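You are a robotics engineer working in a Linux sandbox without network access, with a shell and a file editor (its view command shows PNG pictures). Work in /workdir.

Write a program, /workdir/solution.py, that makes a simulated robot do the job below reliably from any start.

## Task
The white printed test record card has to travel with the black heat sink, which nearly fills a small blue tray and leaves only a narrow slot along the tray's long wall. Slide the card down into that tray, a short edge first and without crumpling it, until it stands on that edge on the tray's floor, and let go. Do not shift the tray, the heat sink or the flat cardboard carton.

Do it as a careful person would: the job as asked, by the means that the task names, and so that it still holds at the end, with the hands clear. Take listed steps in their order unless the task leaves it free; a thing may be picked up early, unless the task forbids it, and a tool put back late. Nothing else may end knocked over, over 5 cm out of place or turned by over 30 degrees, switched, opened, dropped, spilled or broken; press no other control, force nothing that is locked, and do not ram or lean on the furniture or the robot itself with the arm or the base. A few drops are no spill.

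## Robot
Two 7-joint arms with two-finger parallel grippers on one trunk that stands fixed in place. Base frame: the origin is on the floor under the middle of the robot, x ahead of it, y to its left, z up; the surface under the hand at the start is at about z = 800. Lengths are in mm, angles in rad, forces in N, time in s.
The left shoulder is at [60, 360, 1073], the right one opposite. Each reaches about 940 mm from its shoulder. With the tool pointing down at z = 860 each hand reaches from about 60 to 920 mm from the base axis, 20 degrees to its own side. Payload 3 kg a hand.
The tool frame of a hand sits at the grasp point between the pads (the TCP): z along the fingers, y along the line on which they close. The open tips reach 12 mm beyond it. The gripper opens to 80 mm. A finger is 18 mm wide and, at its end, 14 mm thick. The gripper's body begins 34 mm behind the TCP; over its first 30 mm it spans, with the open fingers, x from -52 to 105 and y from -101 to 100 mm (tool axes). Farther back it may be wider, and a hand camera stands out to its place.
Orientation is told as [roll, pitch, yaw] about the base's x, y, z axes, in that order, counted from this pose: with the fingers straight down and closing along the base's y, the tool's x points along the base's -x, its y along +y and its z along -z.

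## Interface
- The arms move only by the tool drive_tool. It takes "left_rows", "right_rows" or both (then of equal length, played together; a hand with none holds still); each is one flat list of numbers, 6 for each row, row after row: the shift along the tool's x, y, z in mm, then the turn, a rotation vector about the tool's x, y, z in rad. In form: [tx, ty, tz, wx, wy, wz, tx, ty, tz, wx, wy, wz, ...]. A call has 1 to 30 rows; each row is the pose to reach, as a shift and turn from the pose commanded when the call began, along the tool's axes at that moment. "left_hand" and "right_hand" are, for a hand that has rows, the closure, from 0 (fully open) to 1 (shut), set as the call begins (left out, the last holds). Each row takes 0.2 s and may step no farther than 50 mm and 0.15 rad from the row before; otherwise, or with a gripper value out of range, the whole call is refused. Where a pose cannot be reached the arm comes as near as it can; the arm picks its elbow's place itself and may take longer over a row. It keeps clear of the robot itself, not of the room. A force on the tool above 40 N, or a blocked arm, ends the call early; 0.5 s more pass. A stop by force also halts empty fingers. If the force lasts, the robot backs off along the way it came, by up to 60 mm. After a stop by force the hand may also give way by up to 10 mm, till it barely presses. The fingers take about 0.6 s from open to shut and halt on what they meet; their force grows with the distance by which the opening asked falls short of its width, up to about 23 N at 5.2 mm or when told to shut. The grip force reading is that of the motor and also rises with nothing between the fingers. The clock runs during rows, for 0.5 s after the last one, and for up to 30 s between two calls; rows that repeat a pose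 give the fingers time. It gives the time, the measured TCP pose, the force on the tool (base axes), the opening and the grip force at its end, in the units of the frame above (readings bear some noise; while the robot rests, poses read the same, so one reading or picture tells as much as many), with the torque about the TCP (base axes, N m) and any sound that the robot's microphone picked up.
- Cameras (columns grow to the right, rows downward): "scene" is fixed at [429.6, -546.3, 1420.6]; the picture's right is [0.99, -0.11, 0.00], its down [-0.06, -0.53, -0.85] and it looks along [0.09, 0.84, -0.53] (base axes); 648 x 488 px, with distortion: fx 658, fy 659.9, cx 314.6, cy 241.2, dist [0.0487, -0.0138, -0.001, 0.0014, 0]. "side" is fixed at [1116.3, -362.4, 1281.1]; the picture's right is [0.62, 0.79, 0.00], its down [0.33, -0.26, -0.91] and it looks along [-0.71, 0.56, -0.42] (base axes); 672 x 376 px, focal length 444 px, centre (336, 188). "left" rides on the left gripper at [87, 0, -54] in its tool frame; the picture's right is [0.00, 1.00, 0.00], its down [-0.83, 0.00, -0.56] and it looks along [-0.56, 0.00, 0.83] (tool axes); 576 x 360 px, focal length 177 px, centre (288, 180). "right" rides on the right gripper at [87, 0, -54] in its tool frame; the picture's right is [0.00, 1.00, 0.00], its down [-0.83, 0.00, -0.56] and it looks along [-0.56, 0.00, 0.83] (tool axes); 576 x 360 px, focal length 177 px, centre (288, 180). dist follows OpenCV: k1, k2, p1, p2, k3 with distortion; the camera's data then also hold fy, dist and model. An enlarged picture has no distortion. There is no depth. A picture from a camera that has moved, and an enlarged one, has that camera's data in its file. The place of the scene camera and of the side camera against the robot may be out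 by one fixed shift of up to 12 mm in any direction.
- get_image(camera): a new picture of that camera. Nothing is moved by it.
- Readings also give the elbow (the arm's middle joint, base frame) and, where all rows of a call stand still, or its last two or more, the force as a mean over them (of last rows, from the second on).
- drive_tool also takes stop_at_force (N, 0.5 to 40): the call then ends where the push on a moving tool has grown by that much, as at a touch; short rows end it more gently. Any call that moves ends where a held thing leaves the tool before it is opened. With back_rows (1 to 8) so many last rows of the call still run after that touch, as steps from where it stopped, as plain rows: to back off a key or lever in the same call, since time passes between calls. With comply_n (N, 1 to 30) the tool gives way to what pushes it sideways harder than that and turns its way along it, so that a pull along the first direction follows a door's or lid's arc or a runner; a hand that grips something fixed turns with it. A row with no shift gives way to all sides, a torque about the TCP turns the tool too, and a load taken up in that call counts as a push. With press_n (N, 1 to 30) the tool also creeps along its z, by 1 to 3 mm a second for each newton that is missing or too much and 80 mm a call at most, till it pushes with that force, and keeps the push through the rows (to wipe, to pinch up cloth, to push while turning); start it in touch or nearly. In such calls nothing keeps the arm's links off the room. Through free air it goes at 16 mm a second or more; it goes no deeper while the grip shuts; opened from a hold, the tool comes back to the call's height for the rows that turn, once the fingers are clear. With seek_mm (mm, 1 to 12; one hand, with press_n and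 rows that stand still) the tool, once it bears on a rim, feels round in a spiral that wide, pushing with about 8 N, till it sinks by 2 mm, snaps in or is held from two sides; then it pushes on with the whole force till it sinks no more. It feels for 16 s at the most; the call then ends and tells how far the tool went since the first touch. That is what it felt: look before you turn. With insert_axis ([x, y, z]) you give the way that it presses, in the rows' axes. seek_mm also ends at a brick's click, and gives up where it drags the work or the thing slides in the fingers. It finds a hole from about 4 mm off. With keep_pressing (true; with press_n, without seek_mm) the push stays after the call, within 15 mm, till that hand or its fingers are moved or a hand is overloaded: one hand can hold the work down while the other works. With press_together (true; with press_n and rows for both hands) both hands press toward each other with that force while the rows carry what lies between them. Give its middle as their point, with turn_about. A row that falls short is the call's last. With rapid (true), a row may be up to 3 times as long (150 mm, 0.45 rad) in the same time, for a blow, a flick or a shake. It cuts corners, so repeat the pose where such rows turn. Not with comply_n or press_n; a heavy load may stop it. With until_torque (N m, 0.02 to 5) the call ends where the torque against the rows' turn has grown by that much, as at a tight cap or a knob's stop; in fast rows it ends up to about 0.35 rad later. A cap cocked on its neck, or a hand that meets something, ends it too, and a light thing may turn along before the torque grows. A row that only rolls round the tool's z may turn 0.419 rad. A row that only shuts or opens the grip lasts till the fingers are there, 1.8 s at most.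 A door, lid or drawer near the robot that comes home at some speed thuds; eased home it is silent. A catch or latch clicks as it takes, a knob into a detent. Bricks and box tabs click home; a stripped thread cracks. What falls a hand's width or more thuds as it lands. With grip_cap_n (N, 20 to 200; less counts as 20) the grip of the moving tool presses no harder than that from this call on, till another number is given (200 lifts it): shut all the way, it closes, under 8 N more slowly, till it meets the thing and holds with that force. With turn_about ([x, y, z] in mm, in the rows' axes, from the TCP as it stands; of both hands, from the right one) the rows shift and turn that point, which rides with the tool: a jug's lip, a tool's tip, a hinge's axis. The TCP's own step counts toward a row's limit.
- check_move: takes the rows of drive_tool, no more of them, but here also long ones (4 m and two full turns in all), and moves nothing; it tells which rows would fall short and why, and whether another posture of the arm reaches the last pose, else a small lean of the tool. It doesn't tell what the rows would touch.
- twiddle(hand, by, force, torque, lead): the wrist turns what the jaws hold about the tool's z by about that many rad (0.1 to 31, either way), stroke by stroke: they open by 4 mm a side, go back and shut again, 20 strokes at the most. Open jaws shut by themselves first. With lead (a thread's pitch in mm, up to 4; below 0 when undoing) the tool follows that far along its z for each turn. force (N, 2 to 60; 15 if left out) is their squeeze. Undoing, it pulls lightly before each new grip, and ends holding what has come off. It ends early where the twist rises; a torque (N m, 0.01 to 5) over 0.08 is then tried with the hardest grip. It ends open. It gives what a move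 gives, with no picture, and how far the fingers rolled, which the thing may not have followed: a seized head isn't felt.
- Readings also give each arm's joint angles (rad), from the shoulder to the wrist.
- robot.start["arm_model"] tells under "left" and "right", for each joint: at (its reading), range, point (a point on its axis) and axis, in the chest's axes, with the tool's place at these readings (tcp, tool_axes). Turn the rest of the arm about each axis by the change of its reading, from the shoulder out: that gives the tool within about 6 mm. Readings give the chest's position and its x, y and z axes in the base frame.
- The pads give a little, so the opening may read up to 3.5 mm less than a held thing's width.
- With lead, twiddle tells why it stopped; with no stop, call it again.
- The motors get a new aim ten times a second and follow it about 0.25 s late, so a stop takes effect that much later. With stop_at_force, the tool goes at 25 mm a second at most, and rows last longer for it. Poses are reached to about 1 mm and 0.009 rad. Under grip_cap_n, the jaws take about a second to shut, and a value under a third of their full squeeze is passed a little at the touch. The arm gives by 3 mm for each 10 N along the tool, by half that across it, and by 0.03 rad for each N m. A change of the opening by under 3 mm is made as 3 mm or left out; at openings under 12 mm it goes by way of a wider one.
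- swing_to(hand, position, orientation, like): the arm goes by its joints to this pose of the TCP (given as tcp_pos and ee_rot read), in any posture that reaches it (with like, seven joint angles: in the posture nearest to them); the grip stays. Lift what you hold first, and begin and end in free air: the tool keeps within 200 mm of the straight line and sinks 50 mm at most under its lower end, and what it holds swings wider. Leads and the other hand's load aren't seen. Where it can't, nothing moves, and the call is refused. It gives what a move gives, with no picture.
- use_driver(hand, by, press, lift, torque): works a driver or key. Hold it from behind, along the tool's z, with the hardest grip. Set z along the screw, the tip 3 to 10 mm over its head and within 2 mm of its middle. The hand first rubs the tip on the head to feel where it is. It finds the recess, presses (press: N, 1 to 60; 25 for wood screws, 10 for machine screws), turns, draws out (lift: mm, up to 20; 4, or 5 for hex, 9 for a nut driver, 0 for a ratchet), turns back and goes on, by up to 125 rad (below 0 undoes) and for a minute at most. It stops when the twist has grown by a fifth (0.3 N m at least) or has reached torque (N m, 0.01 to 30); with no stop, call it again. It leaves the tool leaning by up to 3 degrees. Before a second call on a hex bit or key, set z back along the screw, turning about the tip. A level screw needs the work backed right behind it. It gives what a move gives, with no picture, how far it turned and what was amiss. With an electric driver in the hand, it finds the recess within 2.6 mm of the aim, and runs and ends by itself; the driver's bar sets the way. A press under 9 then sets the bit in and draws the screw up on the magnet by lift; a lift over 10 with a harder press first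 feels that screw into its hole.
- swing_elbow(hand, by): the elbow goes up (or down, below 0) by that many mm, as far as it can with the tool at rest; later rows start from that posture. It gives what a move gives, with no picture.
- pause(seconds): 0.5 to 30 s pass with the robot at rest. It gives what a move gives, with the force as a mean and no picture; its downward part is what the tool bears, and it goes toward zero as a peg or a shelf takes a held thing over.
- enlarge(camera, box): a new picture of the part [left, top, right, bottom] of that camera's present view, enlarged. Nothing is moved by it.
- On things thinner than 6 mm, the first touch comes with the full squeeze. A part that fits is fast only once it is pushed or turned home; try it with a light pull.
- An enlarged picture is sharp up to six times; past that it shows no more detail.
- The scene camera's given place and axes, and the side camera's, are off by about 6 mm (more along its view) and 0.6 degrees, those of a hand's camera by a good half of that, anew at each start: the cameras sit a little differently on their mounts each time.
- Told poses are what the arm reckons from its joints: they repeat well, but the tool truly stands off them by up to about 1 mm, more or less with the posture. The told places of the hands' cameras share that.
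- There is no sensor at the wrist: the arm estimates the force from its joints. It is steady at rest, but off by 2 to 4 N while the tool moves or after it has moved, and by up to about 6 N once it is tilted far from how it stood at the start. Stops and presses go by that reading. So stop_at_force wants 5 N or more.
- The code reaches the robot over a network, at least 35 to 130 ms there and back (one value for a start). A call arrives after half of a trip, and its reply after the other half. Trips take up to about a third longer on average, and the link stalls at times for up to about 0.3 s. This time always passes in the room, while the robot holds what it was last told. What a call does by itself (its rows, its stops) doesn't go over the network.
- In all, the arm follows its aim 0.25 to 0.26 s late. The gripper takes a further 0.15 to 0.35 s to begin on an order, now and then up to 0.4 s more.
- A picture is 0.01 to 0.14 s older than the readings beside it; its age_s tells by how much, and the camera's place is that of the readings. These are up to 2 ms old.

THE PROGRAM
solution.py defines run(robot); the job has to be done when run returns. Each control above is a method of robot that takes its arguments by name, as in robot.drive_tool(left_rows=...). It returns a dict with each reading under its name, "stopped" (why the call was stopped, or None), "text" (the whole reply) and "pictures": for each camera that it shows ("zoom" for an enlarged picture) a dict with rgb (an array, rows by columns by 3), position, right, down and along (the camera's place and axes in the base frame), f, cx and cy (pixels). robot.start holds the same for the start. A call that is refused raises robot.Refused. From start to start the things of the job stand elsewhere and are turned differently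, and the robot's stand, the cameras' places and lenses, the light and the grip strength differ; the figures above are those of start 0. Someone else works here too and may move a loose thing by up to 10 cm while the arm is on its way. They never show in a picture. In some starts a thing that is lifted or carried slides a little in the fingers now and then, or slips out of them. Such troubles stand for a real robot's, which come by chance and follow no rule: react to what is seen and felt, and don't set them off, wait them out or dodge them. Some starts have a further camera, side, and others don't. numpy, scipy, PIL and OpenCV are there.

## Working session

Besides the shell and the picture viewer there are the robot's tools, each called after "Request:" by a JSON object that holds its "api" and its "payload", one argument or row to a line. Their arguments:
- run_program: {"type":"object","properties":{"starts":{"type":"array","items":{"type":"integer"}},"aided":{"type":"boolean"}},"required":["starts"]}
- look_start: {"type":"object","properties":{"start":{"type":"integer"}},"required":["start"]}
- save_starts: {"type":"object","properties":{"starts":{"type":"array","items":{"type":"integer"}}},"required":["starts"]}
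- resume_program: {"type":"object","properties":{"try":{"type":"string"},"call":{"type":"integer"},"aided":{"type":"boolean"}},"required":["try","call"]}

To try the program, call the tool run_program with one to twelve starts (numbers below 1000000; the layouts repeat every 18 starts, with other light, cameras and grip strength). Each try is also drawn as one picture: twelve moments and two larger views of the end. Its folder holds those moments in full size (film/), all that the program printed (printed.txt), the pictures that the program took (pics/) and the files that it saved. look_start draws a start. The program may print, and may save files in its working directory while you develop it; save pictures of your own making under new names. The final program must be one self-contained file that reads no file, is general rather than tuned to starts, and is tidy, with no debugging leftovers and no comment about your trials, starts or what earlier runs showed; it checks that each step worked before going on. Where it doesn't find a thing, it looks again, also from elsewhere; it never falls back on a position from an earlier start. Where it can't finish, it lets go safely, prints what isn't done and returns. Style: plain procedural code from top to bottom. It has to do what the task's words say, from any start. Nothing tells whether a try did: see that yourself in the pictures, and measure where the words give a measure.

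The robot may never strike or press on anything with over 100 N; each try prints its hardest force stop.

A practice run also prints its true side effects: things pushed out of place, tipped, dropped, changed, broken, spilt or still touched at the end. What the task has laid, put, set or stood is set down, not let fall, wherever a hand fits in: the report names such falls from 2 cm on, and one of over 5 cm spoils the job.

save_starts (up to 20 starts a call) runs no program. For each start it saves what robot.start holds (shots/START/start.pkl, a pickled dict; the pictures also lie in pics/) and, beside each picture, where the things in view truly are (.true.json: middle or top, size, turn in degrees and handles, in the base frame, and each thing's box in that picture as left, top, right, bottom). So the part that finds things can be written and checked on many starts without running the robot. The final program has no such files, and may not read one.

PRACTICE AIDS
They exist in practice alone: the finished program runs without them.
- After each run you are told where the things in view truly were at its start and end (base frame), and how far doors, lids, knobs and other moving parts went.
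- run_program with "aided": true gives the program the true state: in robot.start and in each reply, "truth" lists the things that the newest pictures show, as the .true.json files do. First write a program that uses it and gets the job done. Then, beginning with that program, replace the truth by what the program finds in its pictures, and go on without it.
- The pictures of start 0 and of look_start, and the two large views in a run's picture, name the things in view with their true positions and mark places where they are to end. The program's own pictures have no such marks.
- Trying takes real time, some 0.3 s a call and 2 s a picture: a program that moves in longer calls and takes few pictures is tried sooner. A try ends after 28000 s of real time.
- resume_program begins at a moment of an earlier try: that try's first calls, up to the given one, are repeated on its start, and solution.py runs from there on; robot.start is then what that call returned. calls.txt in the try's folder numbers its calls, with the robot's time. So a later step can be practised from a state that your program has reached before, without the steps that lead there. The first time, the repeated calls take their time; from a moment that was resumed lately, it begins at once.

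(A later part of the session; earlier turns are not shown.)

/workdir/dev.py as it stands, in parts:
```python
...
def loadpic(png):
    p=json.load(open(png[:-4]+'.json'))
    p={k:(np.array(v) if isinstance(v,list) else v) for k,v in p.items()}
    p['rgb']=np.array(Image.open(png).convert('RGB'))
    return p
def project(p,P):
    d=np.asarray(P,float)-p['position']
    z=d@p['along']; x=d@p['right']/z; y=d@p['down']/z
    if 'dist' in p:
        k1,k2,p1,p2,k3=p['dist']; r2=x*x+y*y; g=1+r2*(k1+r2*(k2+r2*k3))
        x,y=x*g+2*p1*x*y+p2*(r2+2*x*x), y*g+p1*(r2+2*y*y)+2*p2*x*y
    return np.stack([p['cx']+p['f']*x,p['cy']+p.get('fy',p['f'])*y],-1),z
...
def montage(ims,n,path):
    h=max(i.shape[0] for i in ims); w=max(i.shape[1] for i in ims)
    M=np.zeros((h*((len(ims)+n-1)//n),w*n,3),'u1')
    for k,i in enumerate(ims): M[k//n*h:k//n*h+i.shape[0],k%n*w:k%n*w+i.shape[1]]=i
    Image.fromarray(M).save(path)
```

View /workdir/pics/o.png

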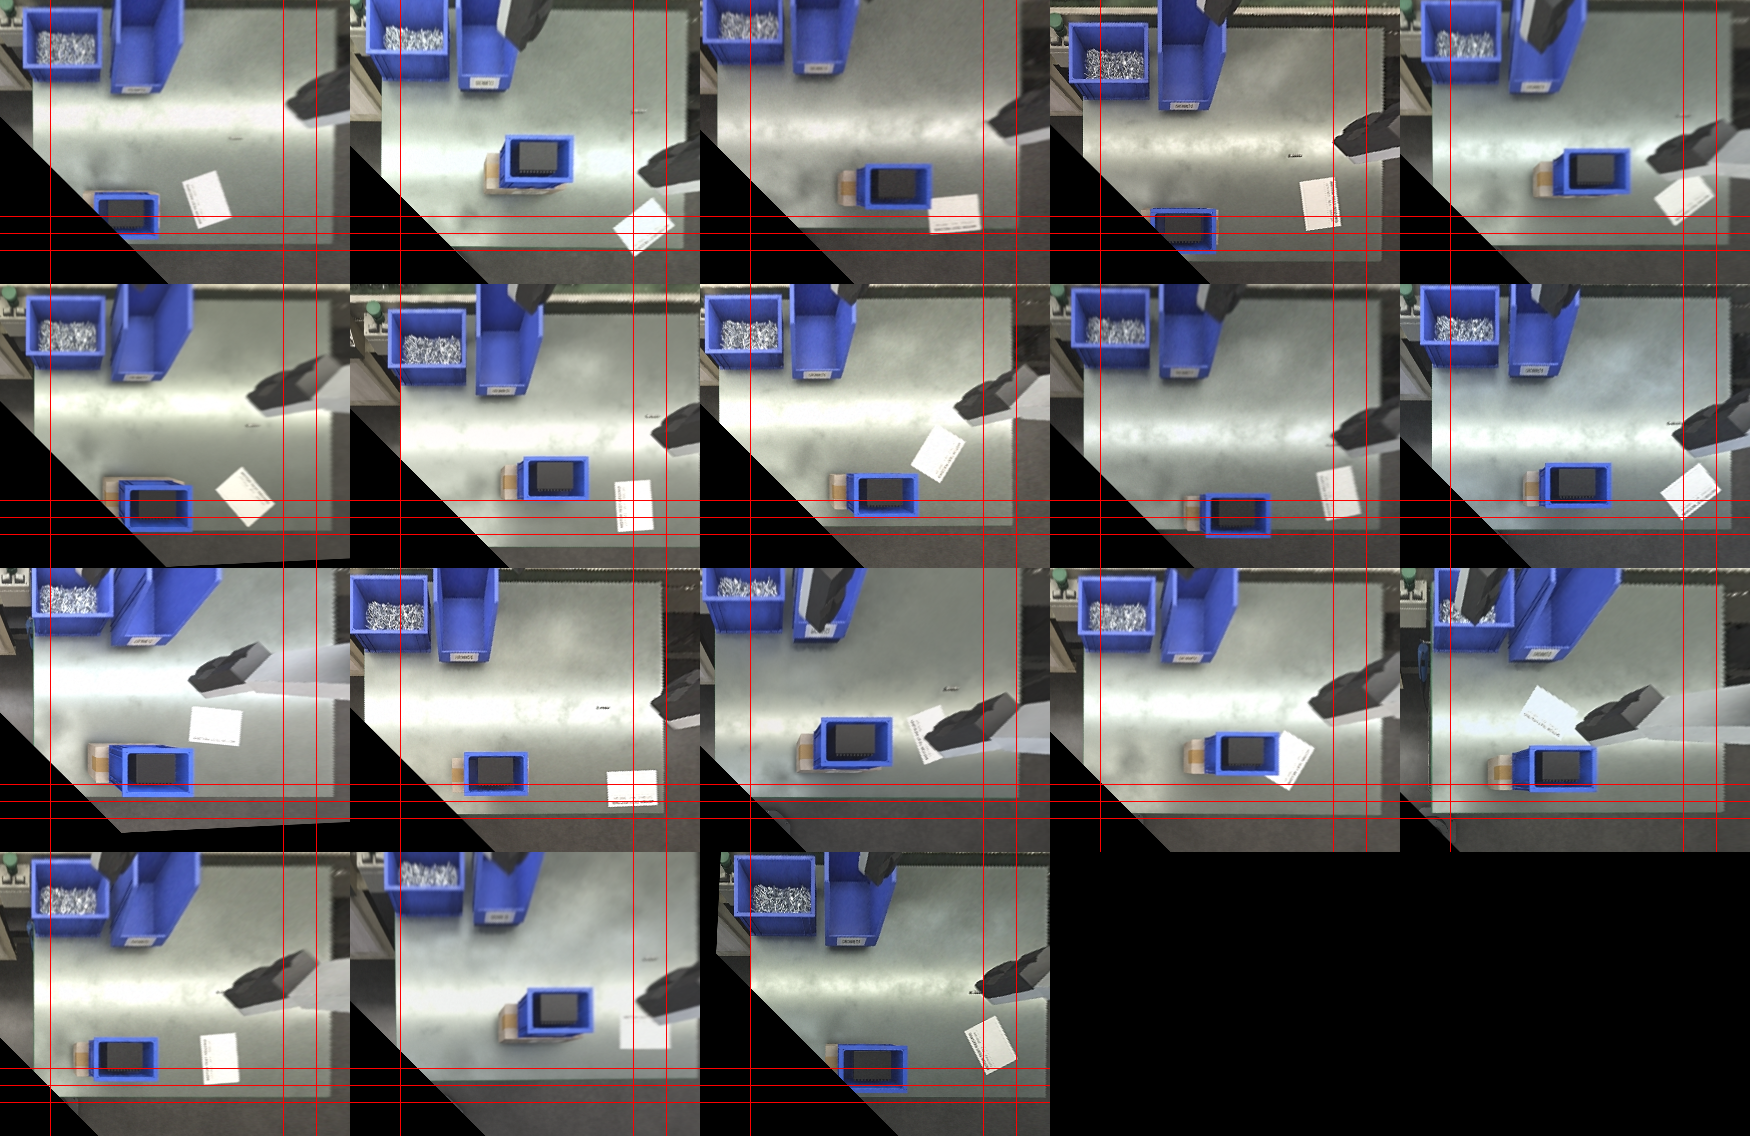

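```bash
cd /workdir; cat > lib0.py <<'E'
import numpy as np, cv2
from scipy.spatial.transform import Rotation
DOWN = np.diag([-1.0, 1.0, -1.0])
UP = np.array([0,0,1.0])
U=np.array([1,-1,0])/2**.5; V=np.array([1,1,0])/2**.5
S={}
def rotz(a): return Rotation.from_rotvec([0,0,a]).as_matrix()
def pose(h):
    r=S['r']
    return np.array(r[h+'_tcp_pos']), Rotation.from_euler('xyz',r[h+'_ee_rot']).as_matrix()@DOWN
def eul(R): return [float(x) for x in Rotation.from_matrix(R@DOWN).as_euler('xyz')]
def show(tag,h='right'):
    r=S['r']; p,R=pose(h)
    print(tag,'t=%.1f'%r['clock'],'uvz %.1f %.1f %.1f'%(p@U,p@V,p[2]),r[h+'_ee_rot'],'F',r[h+'_contact_force'],'T',r[h+'_wrist_torque'],'gap',r[h+'_finger_gap'],r[h+'_gripper_force'],'q',r[h+'_joint angles'],'STOP' if r['stopped'] else '',r['stopped'] or '')
def tr(name,r=None):
    for t in (r or S['r']).get('truth',[]):
        if t['name']==name: return t
def rows_to(p0,R0,p,R,step=45,turn=0.14):
    d=R0.T@(p-p0); w=Rotation.from_matrix(R0.T@R).as_rotvec()
    n=int(max(1,np.ceil(np.linalg.norm(d)/step),np.ceil(np.linalg.norm(w)/turn)))
    return [np.r_[d,w]*(k+1)/n for k in range(n)]
def move(robot,h,p,R,step=45,turn=0.14,hand=None,frm=None,hold=0,**kw):
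    p0,R0=frm or pose(h)
    rows=rows_to(p0,R0,np.array(p,float),R,step,turn)
    rows+= [rows[-1]]*hold
    assert len(rows)<=30,len(rows)
    a={h+'_rows':[float(x) for x in np.concatenate(rows)]}
    if hand is not None: a[h+'_hand']=hand
    S['r']=robot.drive_tool(**a,**kw)
    return S['r']
def axes(z,y):
    z=np.array(z,float); y=np.array(y,float); return np.stack([np.cross(y,z),y,z],1)
E
cat > e1.py <<'E'
def run(robot):
    S['r']=robot.start
    print(robot.start['truth'])
    c=tr('test record card'); C=np.array(c['centre']); yaw=np.radians(c['yaw'])
    da=(np.radians(45)-yaw+np.pi/2)%np.pi-np.pi/2
    Rend=rotz(np.radians(45))@DOWN
    R=rotz(-da)@Rend
    r=move(robot,'right',C+[0,0,200],R,hand=0.5); show('above'); print(r['text']); print(list(r.get('pictures',{})))
    r=robot.get_image(camera='right'); print(r['text'])
    r=robot.enlarge(camera='right',box=[144,0,432,180]); print(r['text'], r['pictures']['zoom']['rgb'].shape, {k:v for k,v in r['pictures']['zoom'].items() if k!='rgb'})
    move(robot,'right',C+[0,0,25],R); show('near')
    r=move(robot,'right',C+[0,0,5],R,step=4,stop_at_force=6); show('touch'); print(r['text'])
    S['r']=robot.pause(seconds=0.5); show('pause')
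    p,_=pose('right')
    edge=368
    goal=U*480+V*(edge+74-45); goal[2]=p[2]
    r=move(robot,'right',p,Rend,step=15,turn=0.08,press_n=8); show('turned'); print(r['text'])
    r=robot.get_image(camera='scene'); print(tr('test record card',r))
    p,_=pose('right');goal[2]=p[2]
    r=move(robot,'right',goal,Rend,step=12,press_n=8); show('slid'); print(r['text'])
    r=robot.get_image(camera='scene'); print(tr('test record card',r))
    move(robot,'right',goal+[0,0,150],Rend,step=30); show('up')
    r=robot.get_image(camera='right'); print(tr('test record card',r))
    r=robot.get_image(camera='side'); print(tr('test record card',r))
    for sgn in (1,-1):
        Rg=axes(V,sgn*UP)
        p0,R0=pose('right')
        P=U*480+V*(edge-100)+UP*900
        print(robot.check_move(right_rows=[float(x) for x in np.concatenate(rows_to(p0,R0,P,Rg))])['text'])
E
cat lib0.py e1.py > solution.py
```

```text
(no output)
```

Request:
{"api": "run_program", "payload": {
  "starts": [0],
  "aided": true
}}

```text
start 0: the program ran to its end; ended at 13 s after 15 calls; force stops 0; side effects: none; picture: runs/002_start0/film.png
truly, at the start (base frame, mm): test record card middle [682.0, 21.0, 800.0], turned 64.0 degrees; small box top [483.0, 200.0, 862.0], turned -45.0 degrees; heat sink middle [488.0, 205.0, 885.0], turned -45.0 degrees; small blue tray middle [483.0, 200.0, 885.0], turned -45.0 degrees; flat carton middle [481.0, 198.0, 829.0], turned -45.0 degrees; parts bin middle [813.0, 467.0, 863.0], turned -45.0 degrees
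truly, at the end (base frame, mm): test record card middle [672.0, -7.0, 800.0], turned 53.0 degrees; small box top [483.0, 200.0, 862.0], turned -45.0 degrees; small blue tray middle [483.0, 200.0, 885.0], turned -45.0 degrees; heat sink middle [488.0, 205.0, 885.0], turned -45.0 degrees; flat carton middle [481.0, 198.0, 829.0], turned -45.0 degrees; steel pin middle [870.0, 92.0, 804.0], turned -45.0 degrees; parts bin middle [813.0, 467.0, 863.0], turned -45.0 degrees
gripper_force: 0.1
left_joint angles: [0.003, -0.086, 0.052, 1.92, 0.005, 1.307, 0.056]
left_elbow: [115.0, 355.0, 1395.0]
right_tcp_pos: [683.0, 21.9, 812.8]
right_ee_rot: [-0.003, -0.002, 0.784]
right_contact_force: [0.2, 0.4, 7.4]
right_wrist_torque: [0.15, -0.05, -0.03]
right_finger_gap: 39.8
right_gripper_force: 0.0
right_joint angles: [0.424, 0.899, 0.166, 1.389, -0.175, 0.866, -0.143]
right_elbow: [326.2, -224.7, 1206.1]
right joints allow a turn about the tool's z of: [2.618, -3.84]
chest position: [-0.3, -0.0, 1072.9]
chest axes: [[1.0, 0.0, 0.0002], [0.0, 1.0, 0.0], [-0.0002, 0.0, 1.0]]
{'name': 'test record card', 'centre': [733.0, 71.0, 800.0], 'size': [148.0, 105.0, 0.0], 'yaw': 54.0, 'tilt': 0, 'foot_top_z': [800.0, 800.0]}
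slid t=10.7 uvz 479.6 396.7 812.6 [0.0, 0.0, 0.782] F [0.9, 2.4, 6.6] T [-0.05, -0.03, 0.03] gap 40.0 0.3 q [0.328, 0.641, 0.173, 1.871, -0.171, 0.646, -0.178]  
clock: 10.7
left_tcp_pos: [594.5, 329.3, 1167.7]
left_ee_rot: [0.0, 0.0, 0.002]
left_contact_force: [0.3, -1.2, -1.0]
left_wrist_torque: [0.13, 0.11, 0.13]
left_finger_gap: 80.1
left_gripper_force: 0.0
left_joint angles: [0.003, -0.086, 0.052, 1.92, 0.005, 1.307, 0.056]
left_elbow: [115.0, 355.0, 1395.0]
right_tcp_pos: [619.6, -58.6, 812.6]
right_ee_rot: [0.0, 0.0, 0.782]
right_contact_force: [0.9, 2.4, 6.6]
right_wrist_torque: [-0.05, -0.03, 0.03]
right_finger_gap: 40.0
right_gripper_force: 0.3
right_joint angles: [0.328, 0.641, 0.173, 1.871, -0.171, 0.646, -0.178]
right_elbow: [296.0, -264.9, 1278.1]
right joints allow a turn about the tool's z of: [2.967, -3.84]
chest position: [-0.2, 0.1, 1072.9]
chest axes: [[1.0, 0.0, 0.0001], [0.0, 1.0, -0.0001], [-0.0001, 0.0001, 1.0]]
{'name': 'test record card', 'centre': [673.0, -7.0, 800.0], 'size': [148.0, 105.0, 0.0], 'yaw': 53.0, 'tilt': 0, 'foot_top_z': [800.0, 800.0]}
up t=12.5 uvz 480.5 396.8 958.6 [0.0, 0.007, 0.784] F [-0.1, 0.3, -0.1] T [0.11, -0.26, 0.14] gap 40.0 0.1 q [0.293, 0.391, 0.218, 1.843, -0.105, 0.925, -0.223]  
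{'name': 'test record card', 'centre': [672.0, -7.0, 800.0], 'size': [148.0, 105.0, 0.0], 'yaw': 53.0, 'tilt': 0, 'foot_top_z': [800.0, 800.0]}
{'name': 'test record card', 'centre': [672.0, -7.0, 800.0], 'size': [148.0, 105.0, 0.0], 'yaw': 53.0, 'tilt': 0, 'foot_top_z': [800.0, 800.0]}
every row is in reach
right hand would fall short: row 11, 12, 13, 14, 15 (row 11: joint 5 at its end (1 is at the shoulder); short by 8.0 mm and 0.122 rad; another posture of the arm reaches the last pose)
```

```bash
cd /workdir; ls -R runs/002_start0; grep -v -E '^(left_|right_|chest|clock)' runs/002_start0/printed.txt | cut -c1-600; cat runs/002_start0/calls.txt | cut -c1-200
```

```text
runs/002_start0:
calls.txt
film
film.png
pics
printed.txt
solution.py

runs/002_start0/film:
00_0s.png
01_0s.png
02_5s.png
03_5s.png
04_5s.png
05_8s.png
06_8s.png
07_11s.png
08_11s.png
09_11s.png
10_13s.png
11_13s.png

runs/002_start0/pics:
000_left.json
000_left.png
000_right.json
000_right.png
000_scene.json
000_scene.png
000_side.json
000_side.png
002_right.json
002_right.png
003_zoom.json
003_zoom.png
009_scene.json
009_scene.png
011_scene.json
011_scene.png
013_right.json
013_right.png
014_side.json
014_side.png
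[{'name': 'test record card', 'centre': [682.0, 21.0, 800.0], 'size': [148.0, 105.0, 0.0], 'yaw': 64.0, 'tilt': 0, 'foot_top_z': [800.0, 800.0]}, {'name': 'small box', 'top': [483.0, 200.0, 862.0], 'size': [122.0, 78.0], 'yaw': -45.0}, {'name': 'heat sink', 'centre': [488.0, 205.0, 885.0], 'size': [80.0, 60.0, 46.0], 'yaw': -45.0, 'tilt': 0, 'foot_top_z': [862.0, 908.0]}, {'name': 'small blue tray', 'centre': [483.0, 200.0, 885.0], 'size': [142.0, 98.0, 54.0], 'yaw': -45.0, 'tilt': 0, 'foot_top_z': [858.0, 912.0]}, {'name': 'flat carton', 'centre': [481.0, 198.0, 829.0], 'size': [200.0, 90.0, 
above t=2.2 uvz 467.3 497.9 1000.2 [-0.002, -0.004, 1.122] F [-0.7, 0.8, 1.1] T [-0.13, -0.14, 0.09] gap 40.0 0.0 q [0.353, 0.658, 0.276, 1.318, -0.18, 1.187, -0.482]  
right joints allow a turn about the tool's z of: [2.793, -3.316]
[]
taken
2.00 times; it has an f, cx and cy of its own (360, 576, 3) {'position': array([ 644.1,  -56.2, 1052.7]), 'right': array([-0.9002,  0.4355, -0.0011]), 'down': array([0.3587, 0.7429, 0.5651]), 'along': array([ 0.2469,  0.5083, -0.825 ]), 'f': 354.9, 'cx': 288.0, 'cy': 360.0, 'age_s': 0.02}
near t=3.8 uvz 467.5 495.5 825.8 [0.0, 0.0, 1.115] F [0.0, 0.6, -0.2] T [0.02, -0.09, 0.01] gap 40.0 0.0 q [0.372, 0.876, 0.232, 1.407, -0.23, 0.887, -0.449]  
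touch t=5.5 uvz 467.5 496.6 813.2 [0.0, 0.0, 1.115] F [0.7, 0.9, 1.2] T [-0.09, -0.04, -0.14] gap 40.0 0.1 q [0.375, 0.902, 0.227, 1.395, -0.234, 0.873, -0.447] STOP stopped in row 5 (right hand): the force on the tool changed by as much as was asked; the commanded pose now lies on the row's line, as far along as the tool got
right joints allow a turn about the tool's z of: [2.967, -3.491]
stopped in row 5 (right hand): the force on the tool changed by as much as was asked; the commanded pose now lies on the row's line, as far along as the tool got
pause t=6.5 uvz 467.6 496.6 813.2 [0.0, 0.0, 1.115] F [0.6, 0.9, 1.3] T [-0.09, -0.04, -0.14] gap 40.0 0.0 q [0.375, 0.902, 0.227, 1.393, -0.234, 0.873, -0.447]  
turned t=8.2 uvz 467.5 498.4 812.8 [-0.003, -0.002, 0.784] F [0.2, 0.4, 7.4] T [0.15, -0.05, -0.03] gap 39.8 0.0 q [0.424, 0.899, 0.166, 1.389, -0.175, 0.866, -0.143]  
right joints allow a turn about the tool's z of: [2.618, -3.84]
{'name': 'test record card', 'centre': [733.0, 71.0, 800.0], 'size': [148.0, 105.0, 0.0], 'yaw': 54.0, 'tilt': 0, 'foot_top_z': [800.0, 800.0]}
slid t=10.7 uvz 479.6 396.7 812.6 [0.0, 0.0, 0.782] F [0.9, 2.4, 6.6] T [-0.05, -0.03, 0.03] gap 40.0 0.3 q [0.328, 0.641, 0.173, 1.871, -0.171, 0.646, -0.178]  
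right joints allow a turn about the tool's z of: [2.967, -3.84]
{'name': 'test record card', 'centre': [673.0, -7.0, 800.0], 'size': [148.0, 105.0, 0.0], 'yaw': 53.0, 'tilt': 0, 'foot_top_z': [800.0, 800.0]}
up t=12.5 uvz 480.5 396.8 958.6 [0.0, 0.007, 0.784] F [-0.1, 0.3, -0.1] T [0.11, -0.26, 0.14] gap 40.0 0.1 q [0.293, 0.391, 0.218, 1.843, -0.105, 0.925, -0.223]  
{'name': 'test record card', 'centre': [672.0, -7.0, 800.0], 'size': [148.0, 105.0, 0.0], 'yaw': 53.0, 'tilt': 0, 'foot_top_z': [800.0, 800.0]}
{'name': 'test record card', 'centre': [672.0, -7.0, 800.0], 'size': [148.0, 105.0, 0.0], 'yaw': 53.0, 'tilt': 0, 'foot_top_z': [800.0, 800.0]}
every row is in reach
right hand would fall short: row 11, 12, 13, 14, 15 (row 11: joint 5 at its end (1 is at the shoulder); short by 8.0 mm and 0.122 rad; another posture of the arm reaches the last pose)
1 2.2 s drive_tool
2 2.3 s get_image
3 2.4 s enlarge
4 3.8 s drive_tool
5 5.5 s drive_tool
6 6.5 s pause
7 8.2 s drive_tool
8 8.2 s get_image
9 10.7 s drive_tool
10 10.7 s get_image
11 12.5 s drive_tool
12 12.6 s get_image
13 12.7 s get_image
14 12.8 s check_move
15 12.9 s check_move
```

View /workdir/runs/002_start0/film.png

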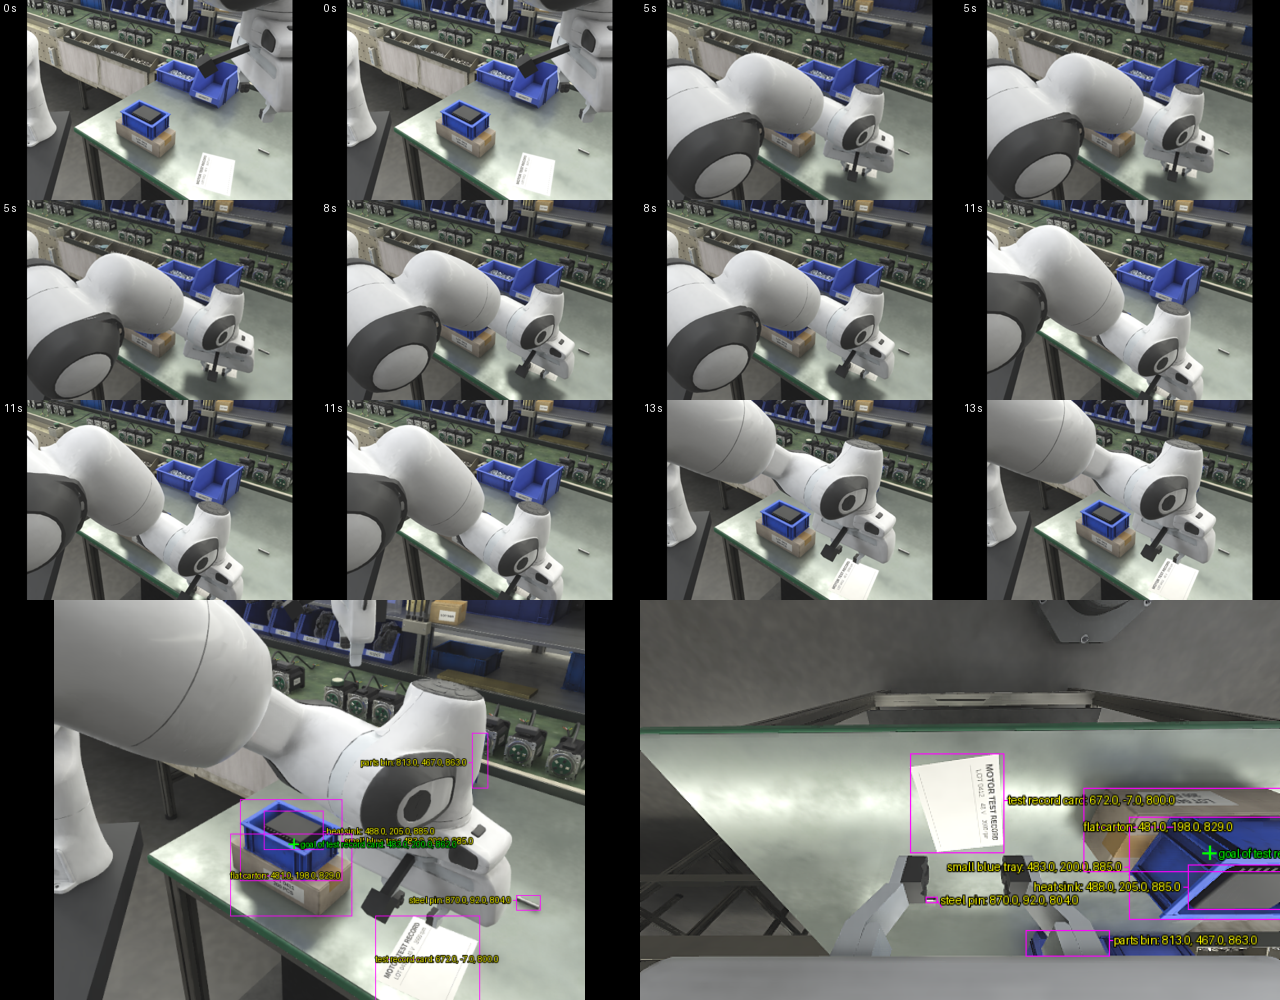

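```bash
cd /workdir; python3 - <<'E'
from dev import *
d='runs/002_start0/pics/'
a=[loadpic(d+n+'.png') for n in ['002_right','003_zoom','009_scene','014_side']]
for p in a[:2]:
    for C in ([682,21,800],[733,71,800]):
        px,_=project(p,C); cv2.circle(p['rgb'],tuple(int(x) for x in px),3,(255,0,0),-1)
montage([p['rgb'] for p in a],2,'pics/o.png')
E
```

```text
(no output)
```

View /workdir/pics/o.png

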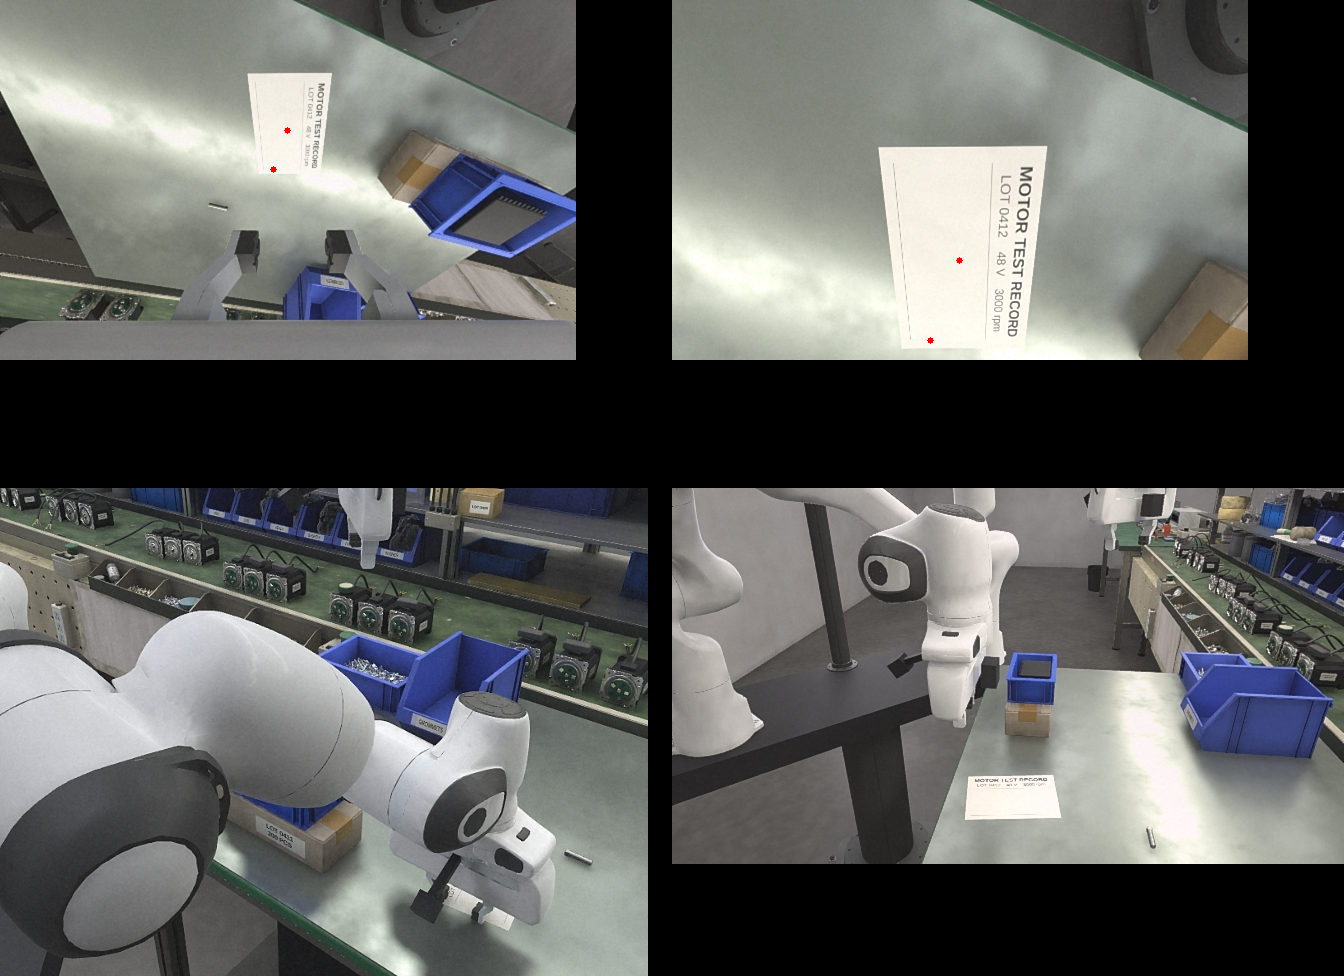

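```bash
cd /workdir; cat > e2.py <<'E'
def card(robot,cam='right'):
    r=robot.get_image(camera=cam); c=tr('test record card',r)
    if c: print('   card',c,'uv %.0f %.0f'%(np.array(c['centre'])@U,np.array(c['centre'])@V))
    return c
def run(robot):
    S['r']=robot.start
    c=tr('test record card'); tray=np.array(tr('small blue tray')['centre'])
    Rend=rotz(np.radians(45))@DOWN
    for k in range(3):
        C=np.array(c['centre']); yaw=np.radians(c['yaw'])
        da=(np.radians(45)-yaw+np.pi/2)%np.pi-np.pi/2
        R=rotz(-da)@Rend
        if k==0: move(robot,'right',C+[0,0,200],R,hand=0.4); show('above')
        move(robot,'right',C+[0,0,40],R); show('near')
        c=card(robot)
        if np.linalg.norm(np.array(c['centre'])-C)<3: break
    move(robot,'right',C+[0,0,20],R)
    r=move(robot,'right',C+[0,0,5],R,step=4,stop_at_force=6); show('touch'); card(robot)
    p,_=pose('right')
    edge=368
    goal=U*500+V*(edge+74-42); goal[2]=p[2]
    r=move(robot,'right',p,Rend,step=15,turn=0.08,press_n=8); show('turned'); card(robot)
    p,_=pose('right');goal[2]=p[2]
    r=move(robot,'right',goal,Rend,step=12,press_n=8); show('slid'); card(robot)
    move(robot,'right',goal+[0,0,150],Rend,step=30); show('up')
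    c=card(robot); card(robot,'side')
    C=np.array(c['centre'])
    Rg=axes(V,UP)
    P=U*(C@U)+V*(edge-22)+UP*800
    move(robot,'right',P-V*90+UP*120,Rg,hand=0.5); show('pre1')
    move(robot,'right',P-V*60,Rg); show('pre2'); card(robot); card(robot,'side')
    move(robot,'right',P,Rg,step=15); show('pre3'); card(robot); card(robot,'side')
    move(robot,'right',P,Rg,hand=1.0,hold=4); show('grip'); card(robot); card(robot,'side')
    move(robot,'right',P+UP*60,Rg,step=15); show('lift'); card(robot); card(robot,'side'); robot.get_image(camera='left')
    move(robot,'right',P+UP*250,Rg,step=30); show('lift'); 
    Rv=axes(-UP,V)
    move(robot,'right',P+UP*280+V*100,Rv,step=30,turn=.1); show('vert'); card(robot); card(robot,'side')
E
cat lib0.py e2.py > solution.py
```

```text
(no output)
```

Request:
{"api": "run_program", "payload": {
  "starts": [0],
  "aided": true
}}

```text
start 0: the program ran to its end; ended at 29 s after 31 calls; force stops 0; side effects: test card is still touched; picture: runs/003_start0/film.png
truly, at the start (base frame, mm): test record card middle [682.0, 21.0, 800.0], turned 64.0 degrees; small box top [483.0, 200.0, 862.0], turned -45.0 degrees; heat sink middle [488.0, 205.0, 885.0], turned -45.0 degrees; small blue tray middle [483.0, 200.0, 885.0], turned -45.0 degrees; flat carton middle [481.0, 198.0, 829.0], turned -45.0 degrees; parts bin middle [813.0, 467.0, 863.0], turned -45.0 degrees
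truly, at the end (base frame, mm): test record card middle [666.0, -35.0, 1005.0], turned 136.0 degrees; small box top [483.0, 200.0, 862.0], turned -45.0 degrees; heat sink middle [488.0, 205.0, 885.0], turned -45.0 degrees; small blue tray middle [483.0, 200.0, 885.0], turned -45.0 degrees; steel pin middle [870.0, 92.0, 804.0], turned -45.0 degrees; flat carton middle [481.0, 198.0, 829.0], turned -45.0 degrees; parts bin middle [813.0, 467.0, 863.0], turned -45.0 degrees
, -1.768]  
   card {'name': 'test record card', 'centre': [646.0, -53.0, 800.0], 'size': [148.0, 105.0, 0.0], 'yaw': 60.0, 'tilt': 0, 'foot_top_z': [800.0, 800.0]} uv 494 419
   card {'name': 'test record card', 'centre': [646.0, -53.0, 800.0], 'size': [148.0, 105.0, 0.0], 'yaw': 60.0, 'tilt': 0, 'foot_top_z': [800.0, 800.0]} uv 494 419
pre3 t=18.6 uvz 494.3 345.9 800.2 [1.571, 0.002, -0.789] F [-0.6, 3.2, -0.3] T [-0.05, -0.13, -0.98] gap 40.0 0.1 q [-0.25, 0.81, 0.466, 2.267, 2.452, 1.265, -1.749]  
   card {'name': 'test record card', 'centre': [646.0, -53.0, 800.0], 'size': [148.0, 105.0, 0.0], 'yaw': 60.0, 'tilt': 0, 'foot_top_z': [800.0, 800.0]} uv 494 419
   card {'name': 'test record card', 'centre': [646.0, -53.0, 800.0], 'size': [148.0, 105.0, 0.0], 'yaw': 60.0, 'tilt': 0, 'foot_top_z': [800.0, 800.0]} uv 494 419
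grip t=20.4 uvz 494.1 345.9 800.3 [1.57, 0.001, -0.784] F [0.2, 3.6, 0.3] T [-0.11, -0.12, -0.89] gap 0.0 22.4 q [-0.25, 0.808, 0.466, 2.265, 2.447, 1.264, -1.745]  
   card {'name': 'test record card', 'centre': [646.0, -53.0, 800.0], 'size': [148.0, 105.0, 0.0], 'yaw': 60.0, 'tilt': 0, 'foot_top_z': [800.0, 801.0]} uv 494 419
   card {'name': 'test record card', 'centre': [646.0, -53.0, 800.0], 'size': [148.0, 105.0, 0.0], 'yaw': 60.0, 'tilt': 0, 'foot_top_z': [800.0, 801.0]} uv 494 419
lift t=22.1 uvz 493.8 345.8 859.7 [1.573, -0.002, -0.785] F [-0.3, 3.3, 1.6] T [-0.1, 0.01, -1.04] gap 0.0 22.7 q [-0.281, 0.63, 0.527, 2.351, 2.498, 1.213, -1.681]  
   card {'name': 'test record card', 'centre': [646.0, -53.0, 859.0], 'size': [148.0, 105.0, 0.0], 'yaw': 60.0, 'tilt': 0, 'foot_top_z': [859.0, 860.0]} uv 494 419
   card {'name': 'test record card', 'centre': [646.0, -53.0, 859.0], 'size': [148.0, 105.0, 0.0], 'yaw': 60.0, 'tilt': 0, 'foot_top_z': [859.0, 860.0]} uv 494 419
lift t=24.5 uvz 493.8 346.8 1049.8 [1.571, -0.002, -0.784] F [-0.8, 3.5, -1.3] T [-0.1, -0.14, -0.93] gap 0.0 23.2 q [-0.325, 0.035, 0.661, 2.456, 2.59, 0.979, -1.267]  
vert t=28.3 uvz 495.0 446.3 1079.9 [-0.005, 0.002, -0.784] F [-0.4, 1.1, 0.7] T [-0.08, -0.08, 0.05] gap 0.0 22.9 q [0.206, 0.466, 0.368, 1.431, -0.169, 1.281, 1.372]  
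   card {'name': 'test record card', 'centre': [666.0, -34.0, 1006.0], 'size': [148.0, 105.0, 0.0], 'yaw': 136.0, 'tilt': 90, 'foot_top_z': [921.0, 1091.0]} uv 495 447
   card {'name': 'test record card', 'centre': [666.0, -35.0, 1005.0], 'size': [148.0, 105.0, 0.0], 'yaw': 136.0, 'tilt': 90, 'foot_top_z': [921.0, 1090.0]} uv 496 446
```

```bash
cd /workdir; sed -e "s/'name': 'test record card', //; s/'size': \[148.0, 105.0, 0.0\], //" runs/003_start0/printed.txt | cut -c1-220 | head -22; cat > mont.py <<'E'
import sys,glob
from dev import *
run=sys.argv[1]; pat=sys.argv[2:] 
n=3
if pat and pat[0].startswith('n='): n=int(pat[0][2:]); pat=pat[1:]
sc=1
if pat and pat[0].startswith('s='): sc=float(pat[0][2:]); pat=pat[1:]
d=glob.glob(f'runs/{run}_*')[0]
fs=[]
for p in pat or ['*']: fs+=sorted(glob.glob(f'{d}/pics/{p}.png'))
ims=[]
for f in fs:
    im=np.array(Image.open(f).convert('RGB'))
    if sc!=1: im=cv2.resize(im,None,fx=sc,fy=sc,interpolation=cv2.INTER_AREA)
    cv2.putText(im,f.split('/')[-1][:-4],(3,14),0,.5,(255,0,0),1); ims.append(im)
montage(ims,n,'pics/o.png'); print(len(fs))
E
python3 mont.py 003 '00[1-9]_right' '0[1-9]?_right'
```

```text
above t=2.3 uvz 466.8 497.5 999.8 [0.002, 0.0, 1.119] F [0.5, 0.6, 0.6] T [-0.1, -0.03, 0.02] gap 48.0 0.0 q [0.353, 0.658, 0.276, 1.318, -0.178, 1.19, -0.48]  
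near t=3.7 uvz 468.4 497.9 840.5 [-0.002, -0.002, 1.115] F [0.4, 0.4, -0.3] T [-0.04, -0.08, -0.01] gap 48.0 0.2 q [0.37, 0.857, 0.236, 1.4, -0.227, 0.908, -0.449]  
   card {'centre': [682.0, 21.0, 800.0], 'yaw': 64.0, 'tilt': 0, 'foot_top_z': [800.0, 800.0]} uv 467 497
touch t=6.0 uvz 467.0 496.7 813.0 [-0.002, 0.0, 1.115] F [0.8, 0.0, 0.7] T [-0.07, -0.01, -0.02] gap 48.0 0.1 q [0.375, 0.901, 0.227, 1.396, -0.234, 0.869, -0.443] STOP stopped in row 4 (right hand): the force on the too
   card {'centre': [683.0, 21.0, 800.0], 'yaw': 64.0, 'tilt': 0, 'foot_top_z': [800.0, 800.0]} uv 468 498
turned t=7.6 uvz 467.7 497.9 812.8 [-0.001, -0.002, 0.791] F [0.2, 1.4, 7.8] T [-0.03, -0.1, 0.07] gap 48.0 0.0 q [0.421, 0.899, 0.169, 1.391, -0.175, 0.866, -0.15]  
   card {'centre': [684.0, 22.0, 800.0], 'yaw': 61.0, 'tilt': 0, 'foot_top_z': [800.0, 800.0]} uv 468 499
slid t=10.1 uvz 499.1 400.9 812.8 [0.0, 0.0, 0.78] F [1.1, 2.8, 9.7] T [-0.02, 0.03, -0.06] gap 48.0 0.1 q [0.307, 0.663, 0.169, 1.827, -0.169, 0.665, -0.206]  
   card {'centre': [647.0, -52.0, 800.0], 'yaw': 60.0, 'tilt': 0, 'foot_top_z': [800.0, 800.0]} uv 494 421
up t=12.0 uvz 500.8 398.7 957.2 [0.0, 0.005, 0.789] F [0.6, 1.1, -0.1] T [-0.07, 0.05, 0.08] gap 48.0 0.0 q [0.271, 0.415, 0.215, 1.812, -0.108, 0.932, -0.257]  
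   card {'centre': [646.0, -53.0, 800.0], 'yaw': 60.0, 'tilt': 0, 'foot_top_z': [800.0, 800.0]} uv 494 419
   card {'centre': [646.0, -53.0, 800.0], 'yaw': 60.0, 'tilt': 0, 'foot_top_z': [800.0, 800.0]} uv 494 419
pre1 t=15.9 uvz 494.1 255.7 921.4 [1.569, 0.004, -0.783] F [-0.9, 3.9, 0.3] T [-0.19, 0.04, -0.94] gap 40.0 0.0 q [-0.412, 0.269, 0.548, 2.669, 2.45, 1.293, -1.52]  
pre2 t=17.1 uvz 494.5 286.0 799.2 [1.574, 0.0, -0.789] F [0.5, 4.0, 1.0] T [-0.15, 0.02, -1.0] gap 40.0 0.0 q [-0.326, 0.756, 0.429, 2.417, 2.374, 1.36, -1.768]  
   card {'centre': [646.0, -53.0, 800.0], 'yaw': 60.0, 'tilt': 0, 'foot_top_z': [800.0, 800.0]} uv 494 419
   card {'centre': [646.0, -53.0, 800.0], 'yaw': 60.0, 'tilt': 0, 'foot_top_z': [800.0, 800.0]} uv 494 419
pre3 t=18.6 uvz 494.3 345.9 800.2 [1.571, 0.002, -0.789] F [-0.6, 3.2, -0.3] T [-0.05, -0.13, -0.98] gap 40.0 0.1 q [-0.25, 0.81, 0.466, 2.267, 2.452, 1.265, -1.749]  
   card {'centre': [646.0, -53.0, 800.0], 'yaw': 60.0, 'tilt': 0, 'foot_top_z': [800.0, 800.0]} uv 494 419
   card {'centre': [646.0, -53.0, 800.0], 'yaw': 60.0, 'tilt': 0, 'foot_top_z': [800.0, 800.0]} uv 494 419
grip t=20.4 uvz 494.1 345.9 800.3 [1.57, 0.001, -0.784] F [0.2, 3.6, 0.3] T [-0.11, -0.12, -0.89] gap 0.0 22.4 q [-0.25, 0.808, 0.466, 2.265, 2.447, 1.264, -1.745]  
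   card {'centre': [646.0, -53.0, 800.0], 'yaw': 60.0, 'tilt': 0, 'foot_top_z': [800.0, 801.0]} uv 494 419
   card {'centre': [646.0, -53.0, 800.0], 'yaw': 60.0, 'tilt': 0, 'foot_top_z': [800.0, 801.0]} uv 494 419
10
```

View /workdir/pics/o.png

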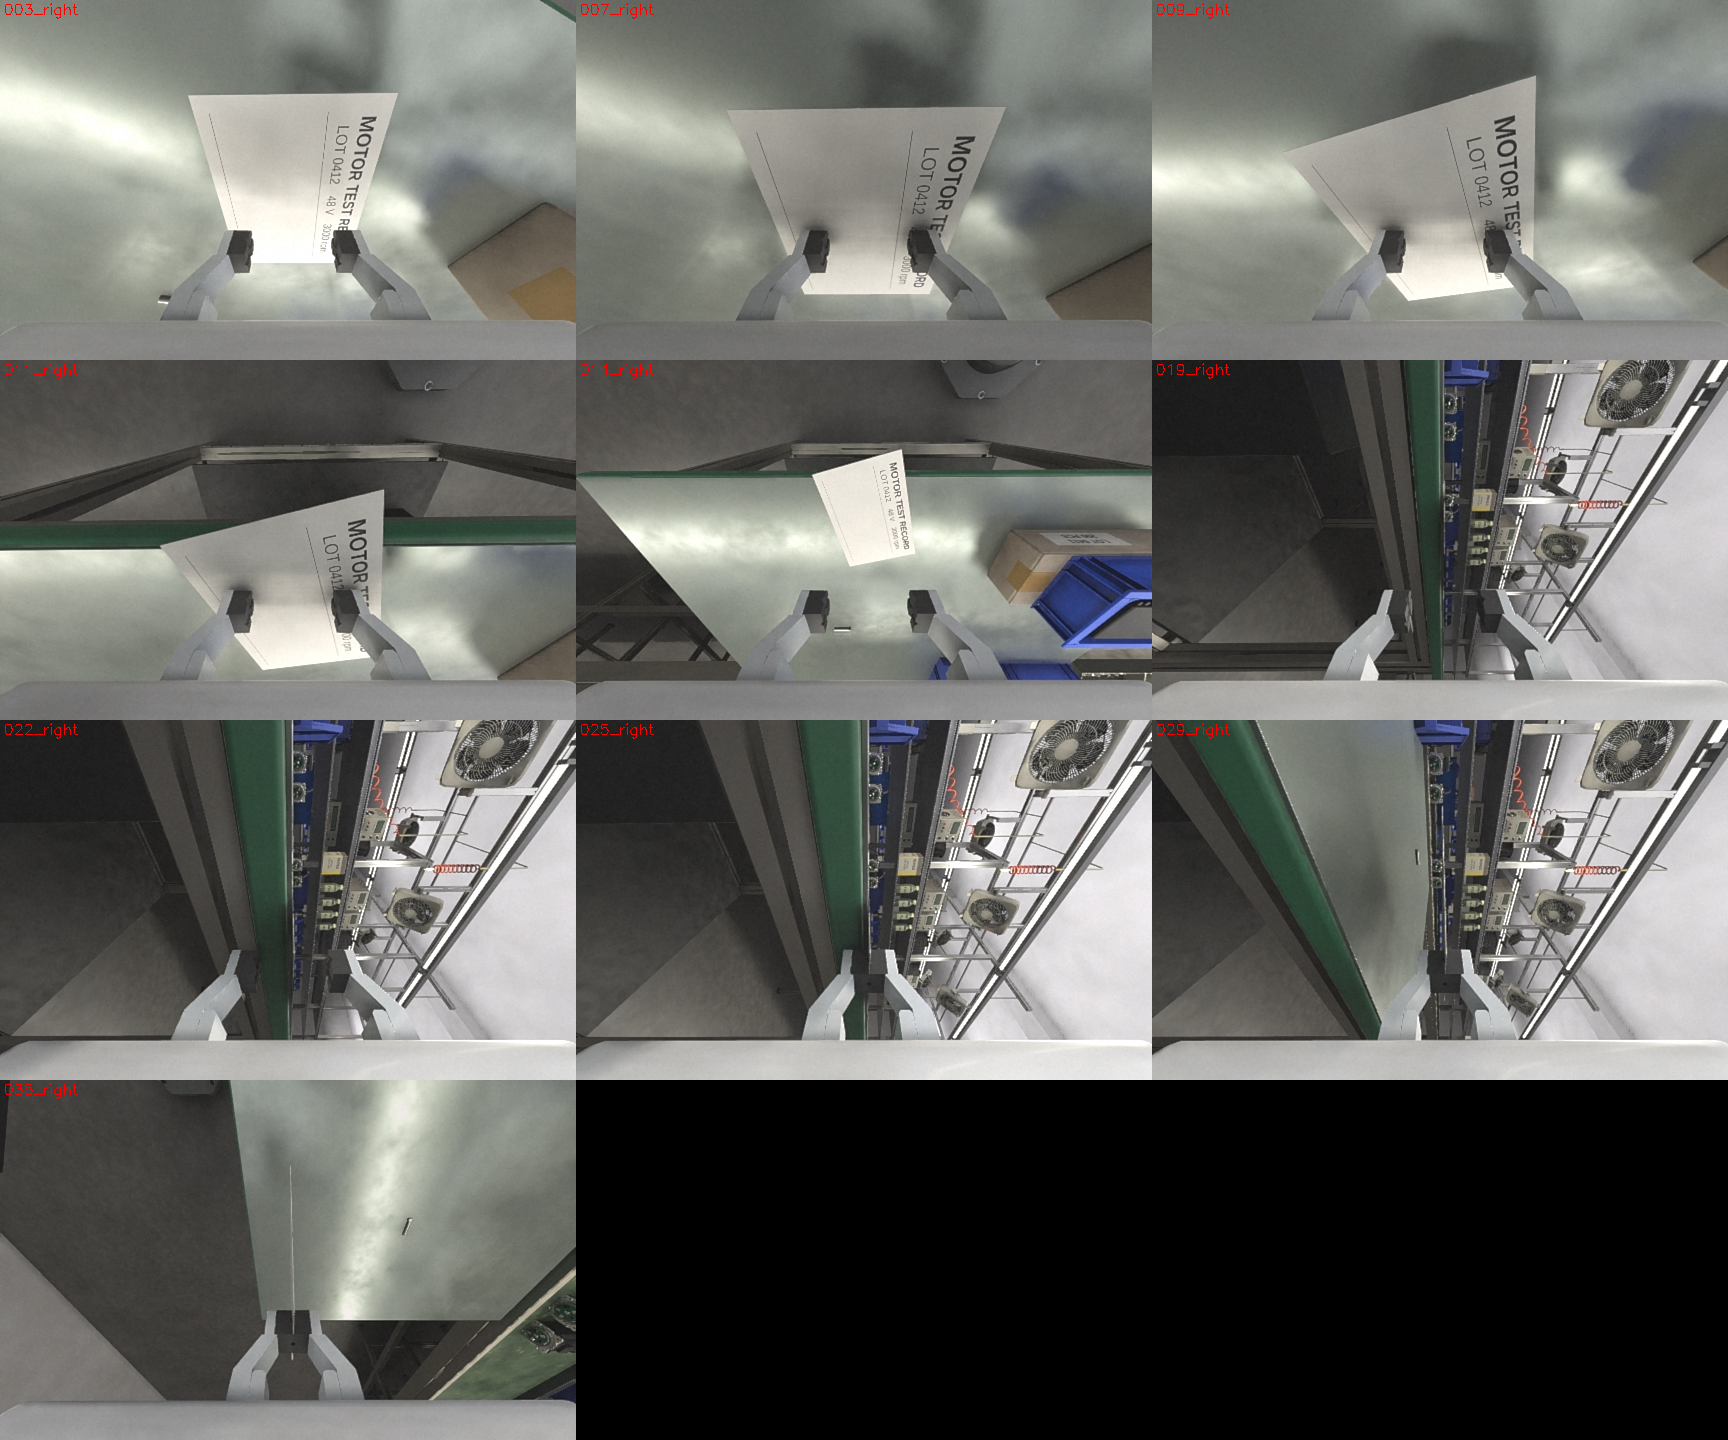

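```bash
cd /workdir; cat > e3.py <<'E'
def card(robot,cam='right'):
    r=robot.get_image(camera=cam); c=tr('test record card',r)
    return np.array(c['centre']),np.radians(c['yaw'])
def trial(robot,gap,off,rel,force,rot,shift,step=12,turn=0.08):
    C,yaw=card(robot)
    yaw=(yaw-np.radians(45)+np.pi/2)%np.pi-np.pi/2+np.radians(45)
    R=rotz(yaw+rel)@DOWN
    P=C+rotz(yaw)@[off[0],off[1],0]
    move(robot,'right',P+[0,0,40],R,hand=1-gap/80,hold=3)
    move(robot,'right',P+[0,0,19],R)
    move(robot,'right',P+[0,0,5],R,step=4,stop_at_force=6)
    p,_=pose('right')
    move(robot,'right',p,R,press_n=force,hold=3)
    f0=S['r']['right_contact_force']; z0=S['r']['right_tcp_pos'][2]; t0=S['r']['right_wrist_torque']
    C0,y0=card(robot)
    p,R=pose('right')
    move(robot,'right',p+shift[0]*U+shift[1]*V,rotz(np.radians(rot))@R,step=step,turn=turn,press_n=force,frm=(p,R))
    C1,y1=card(robot); p1,R1=pose('right')
    exp=p1+rotz(np.radians(rot))@(C0-p)
    print('gap',gap,'off',off,'rel %.0f'%np.degrees(rel),'F',force,'rot',rot,shift,'-> touch moved',np.round(C0-C),'turned %.0f'%((np.degrees(y1-y0)+90)%180-90),'slip uv %.0f %.0f'%((C1-exp)@U,(C1-exp)@V),'z',z0,p1[2],C1[2],'F',f0,S['r']['right_contact_force'],'T',t0,S['r']['right_wrist_torque'],S['r']['stopped'])
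    move(robot,'right',p1+[0,0,40],R1,step=20)
def run(robot):
    S['r']=robot.start
    C=np.array(tr('test record card')['centre'])
    move(robot,'right',C+[0,0,150],rotz(1.1)@DOWN); move(robot,'right',C+[0,0,50],rotz(1.1)@DOWN)
    h=-np.pi/2
    trial(robot,48,(0,0),0,8,0,(60,0))
    trial(robot,48,(0,0),0,15,0,(-40,0))
    trial(robot,48,(0,0),0,4,0,(40,0))
    trial(robot,80,(0,0),h,8,-20,(0,0))
    trial(robot,80,(0,0),h,16,20,(0,0))
    trial(robot,80,(0,0),h,4,-20,(0,0))
    trial(robot,72,(-60,0),0,8,20,(0,0))
    trial(robot,72,(-60,0),0,16,-20,(0,0))
    trial(robot,0,(-55,-33),0,8,20,(0,0))
    trial(robot,80,(0,0),h,10,-20,(-40,0))
E
cat lib0.py e3.py > solution.py
```

```text
(no output)
```

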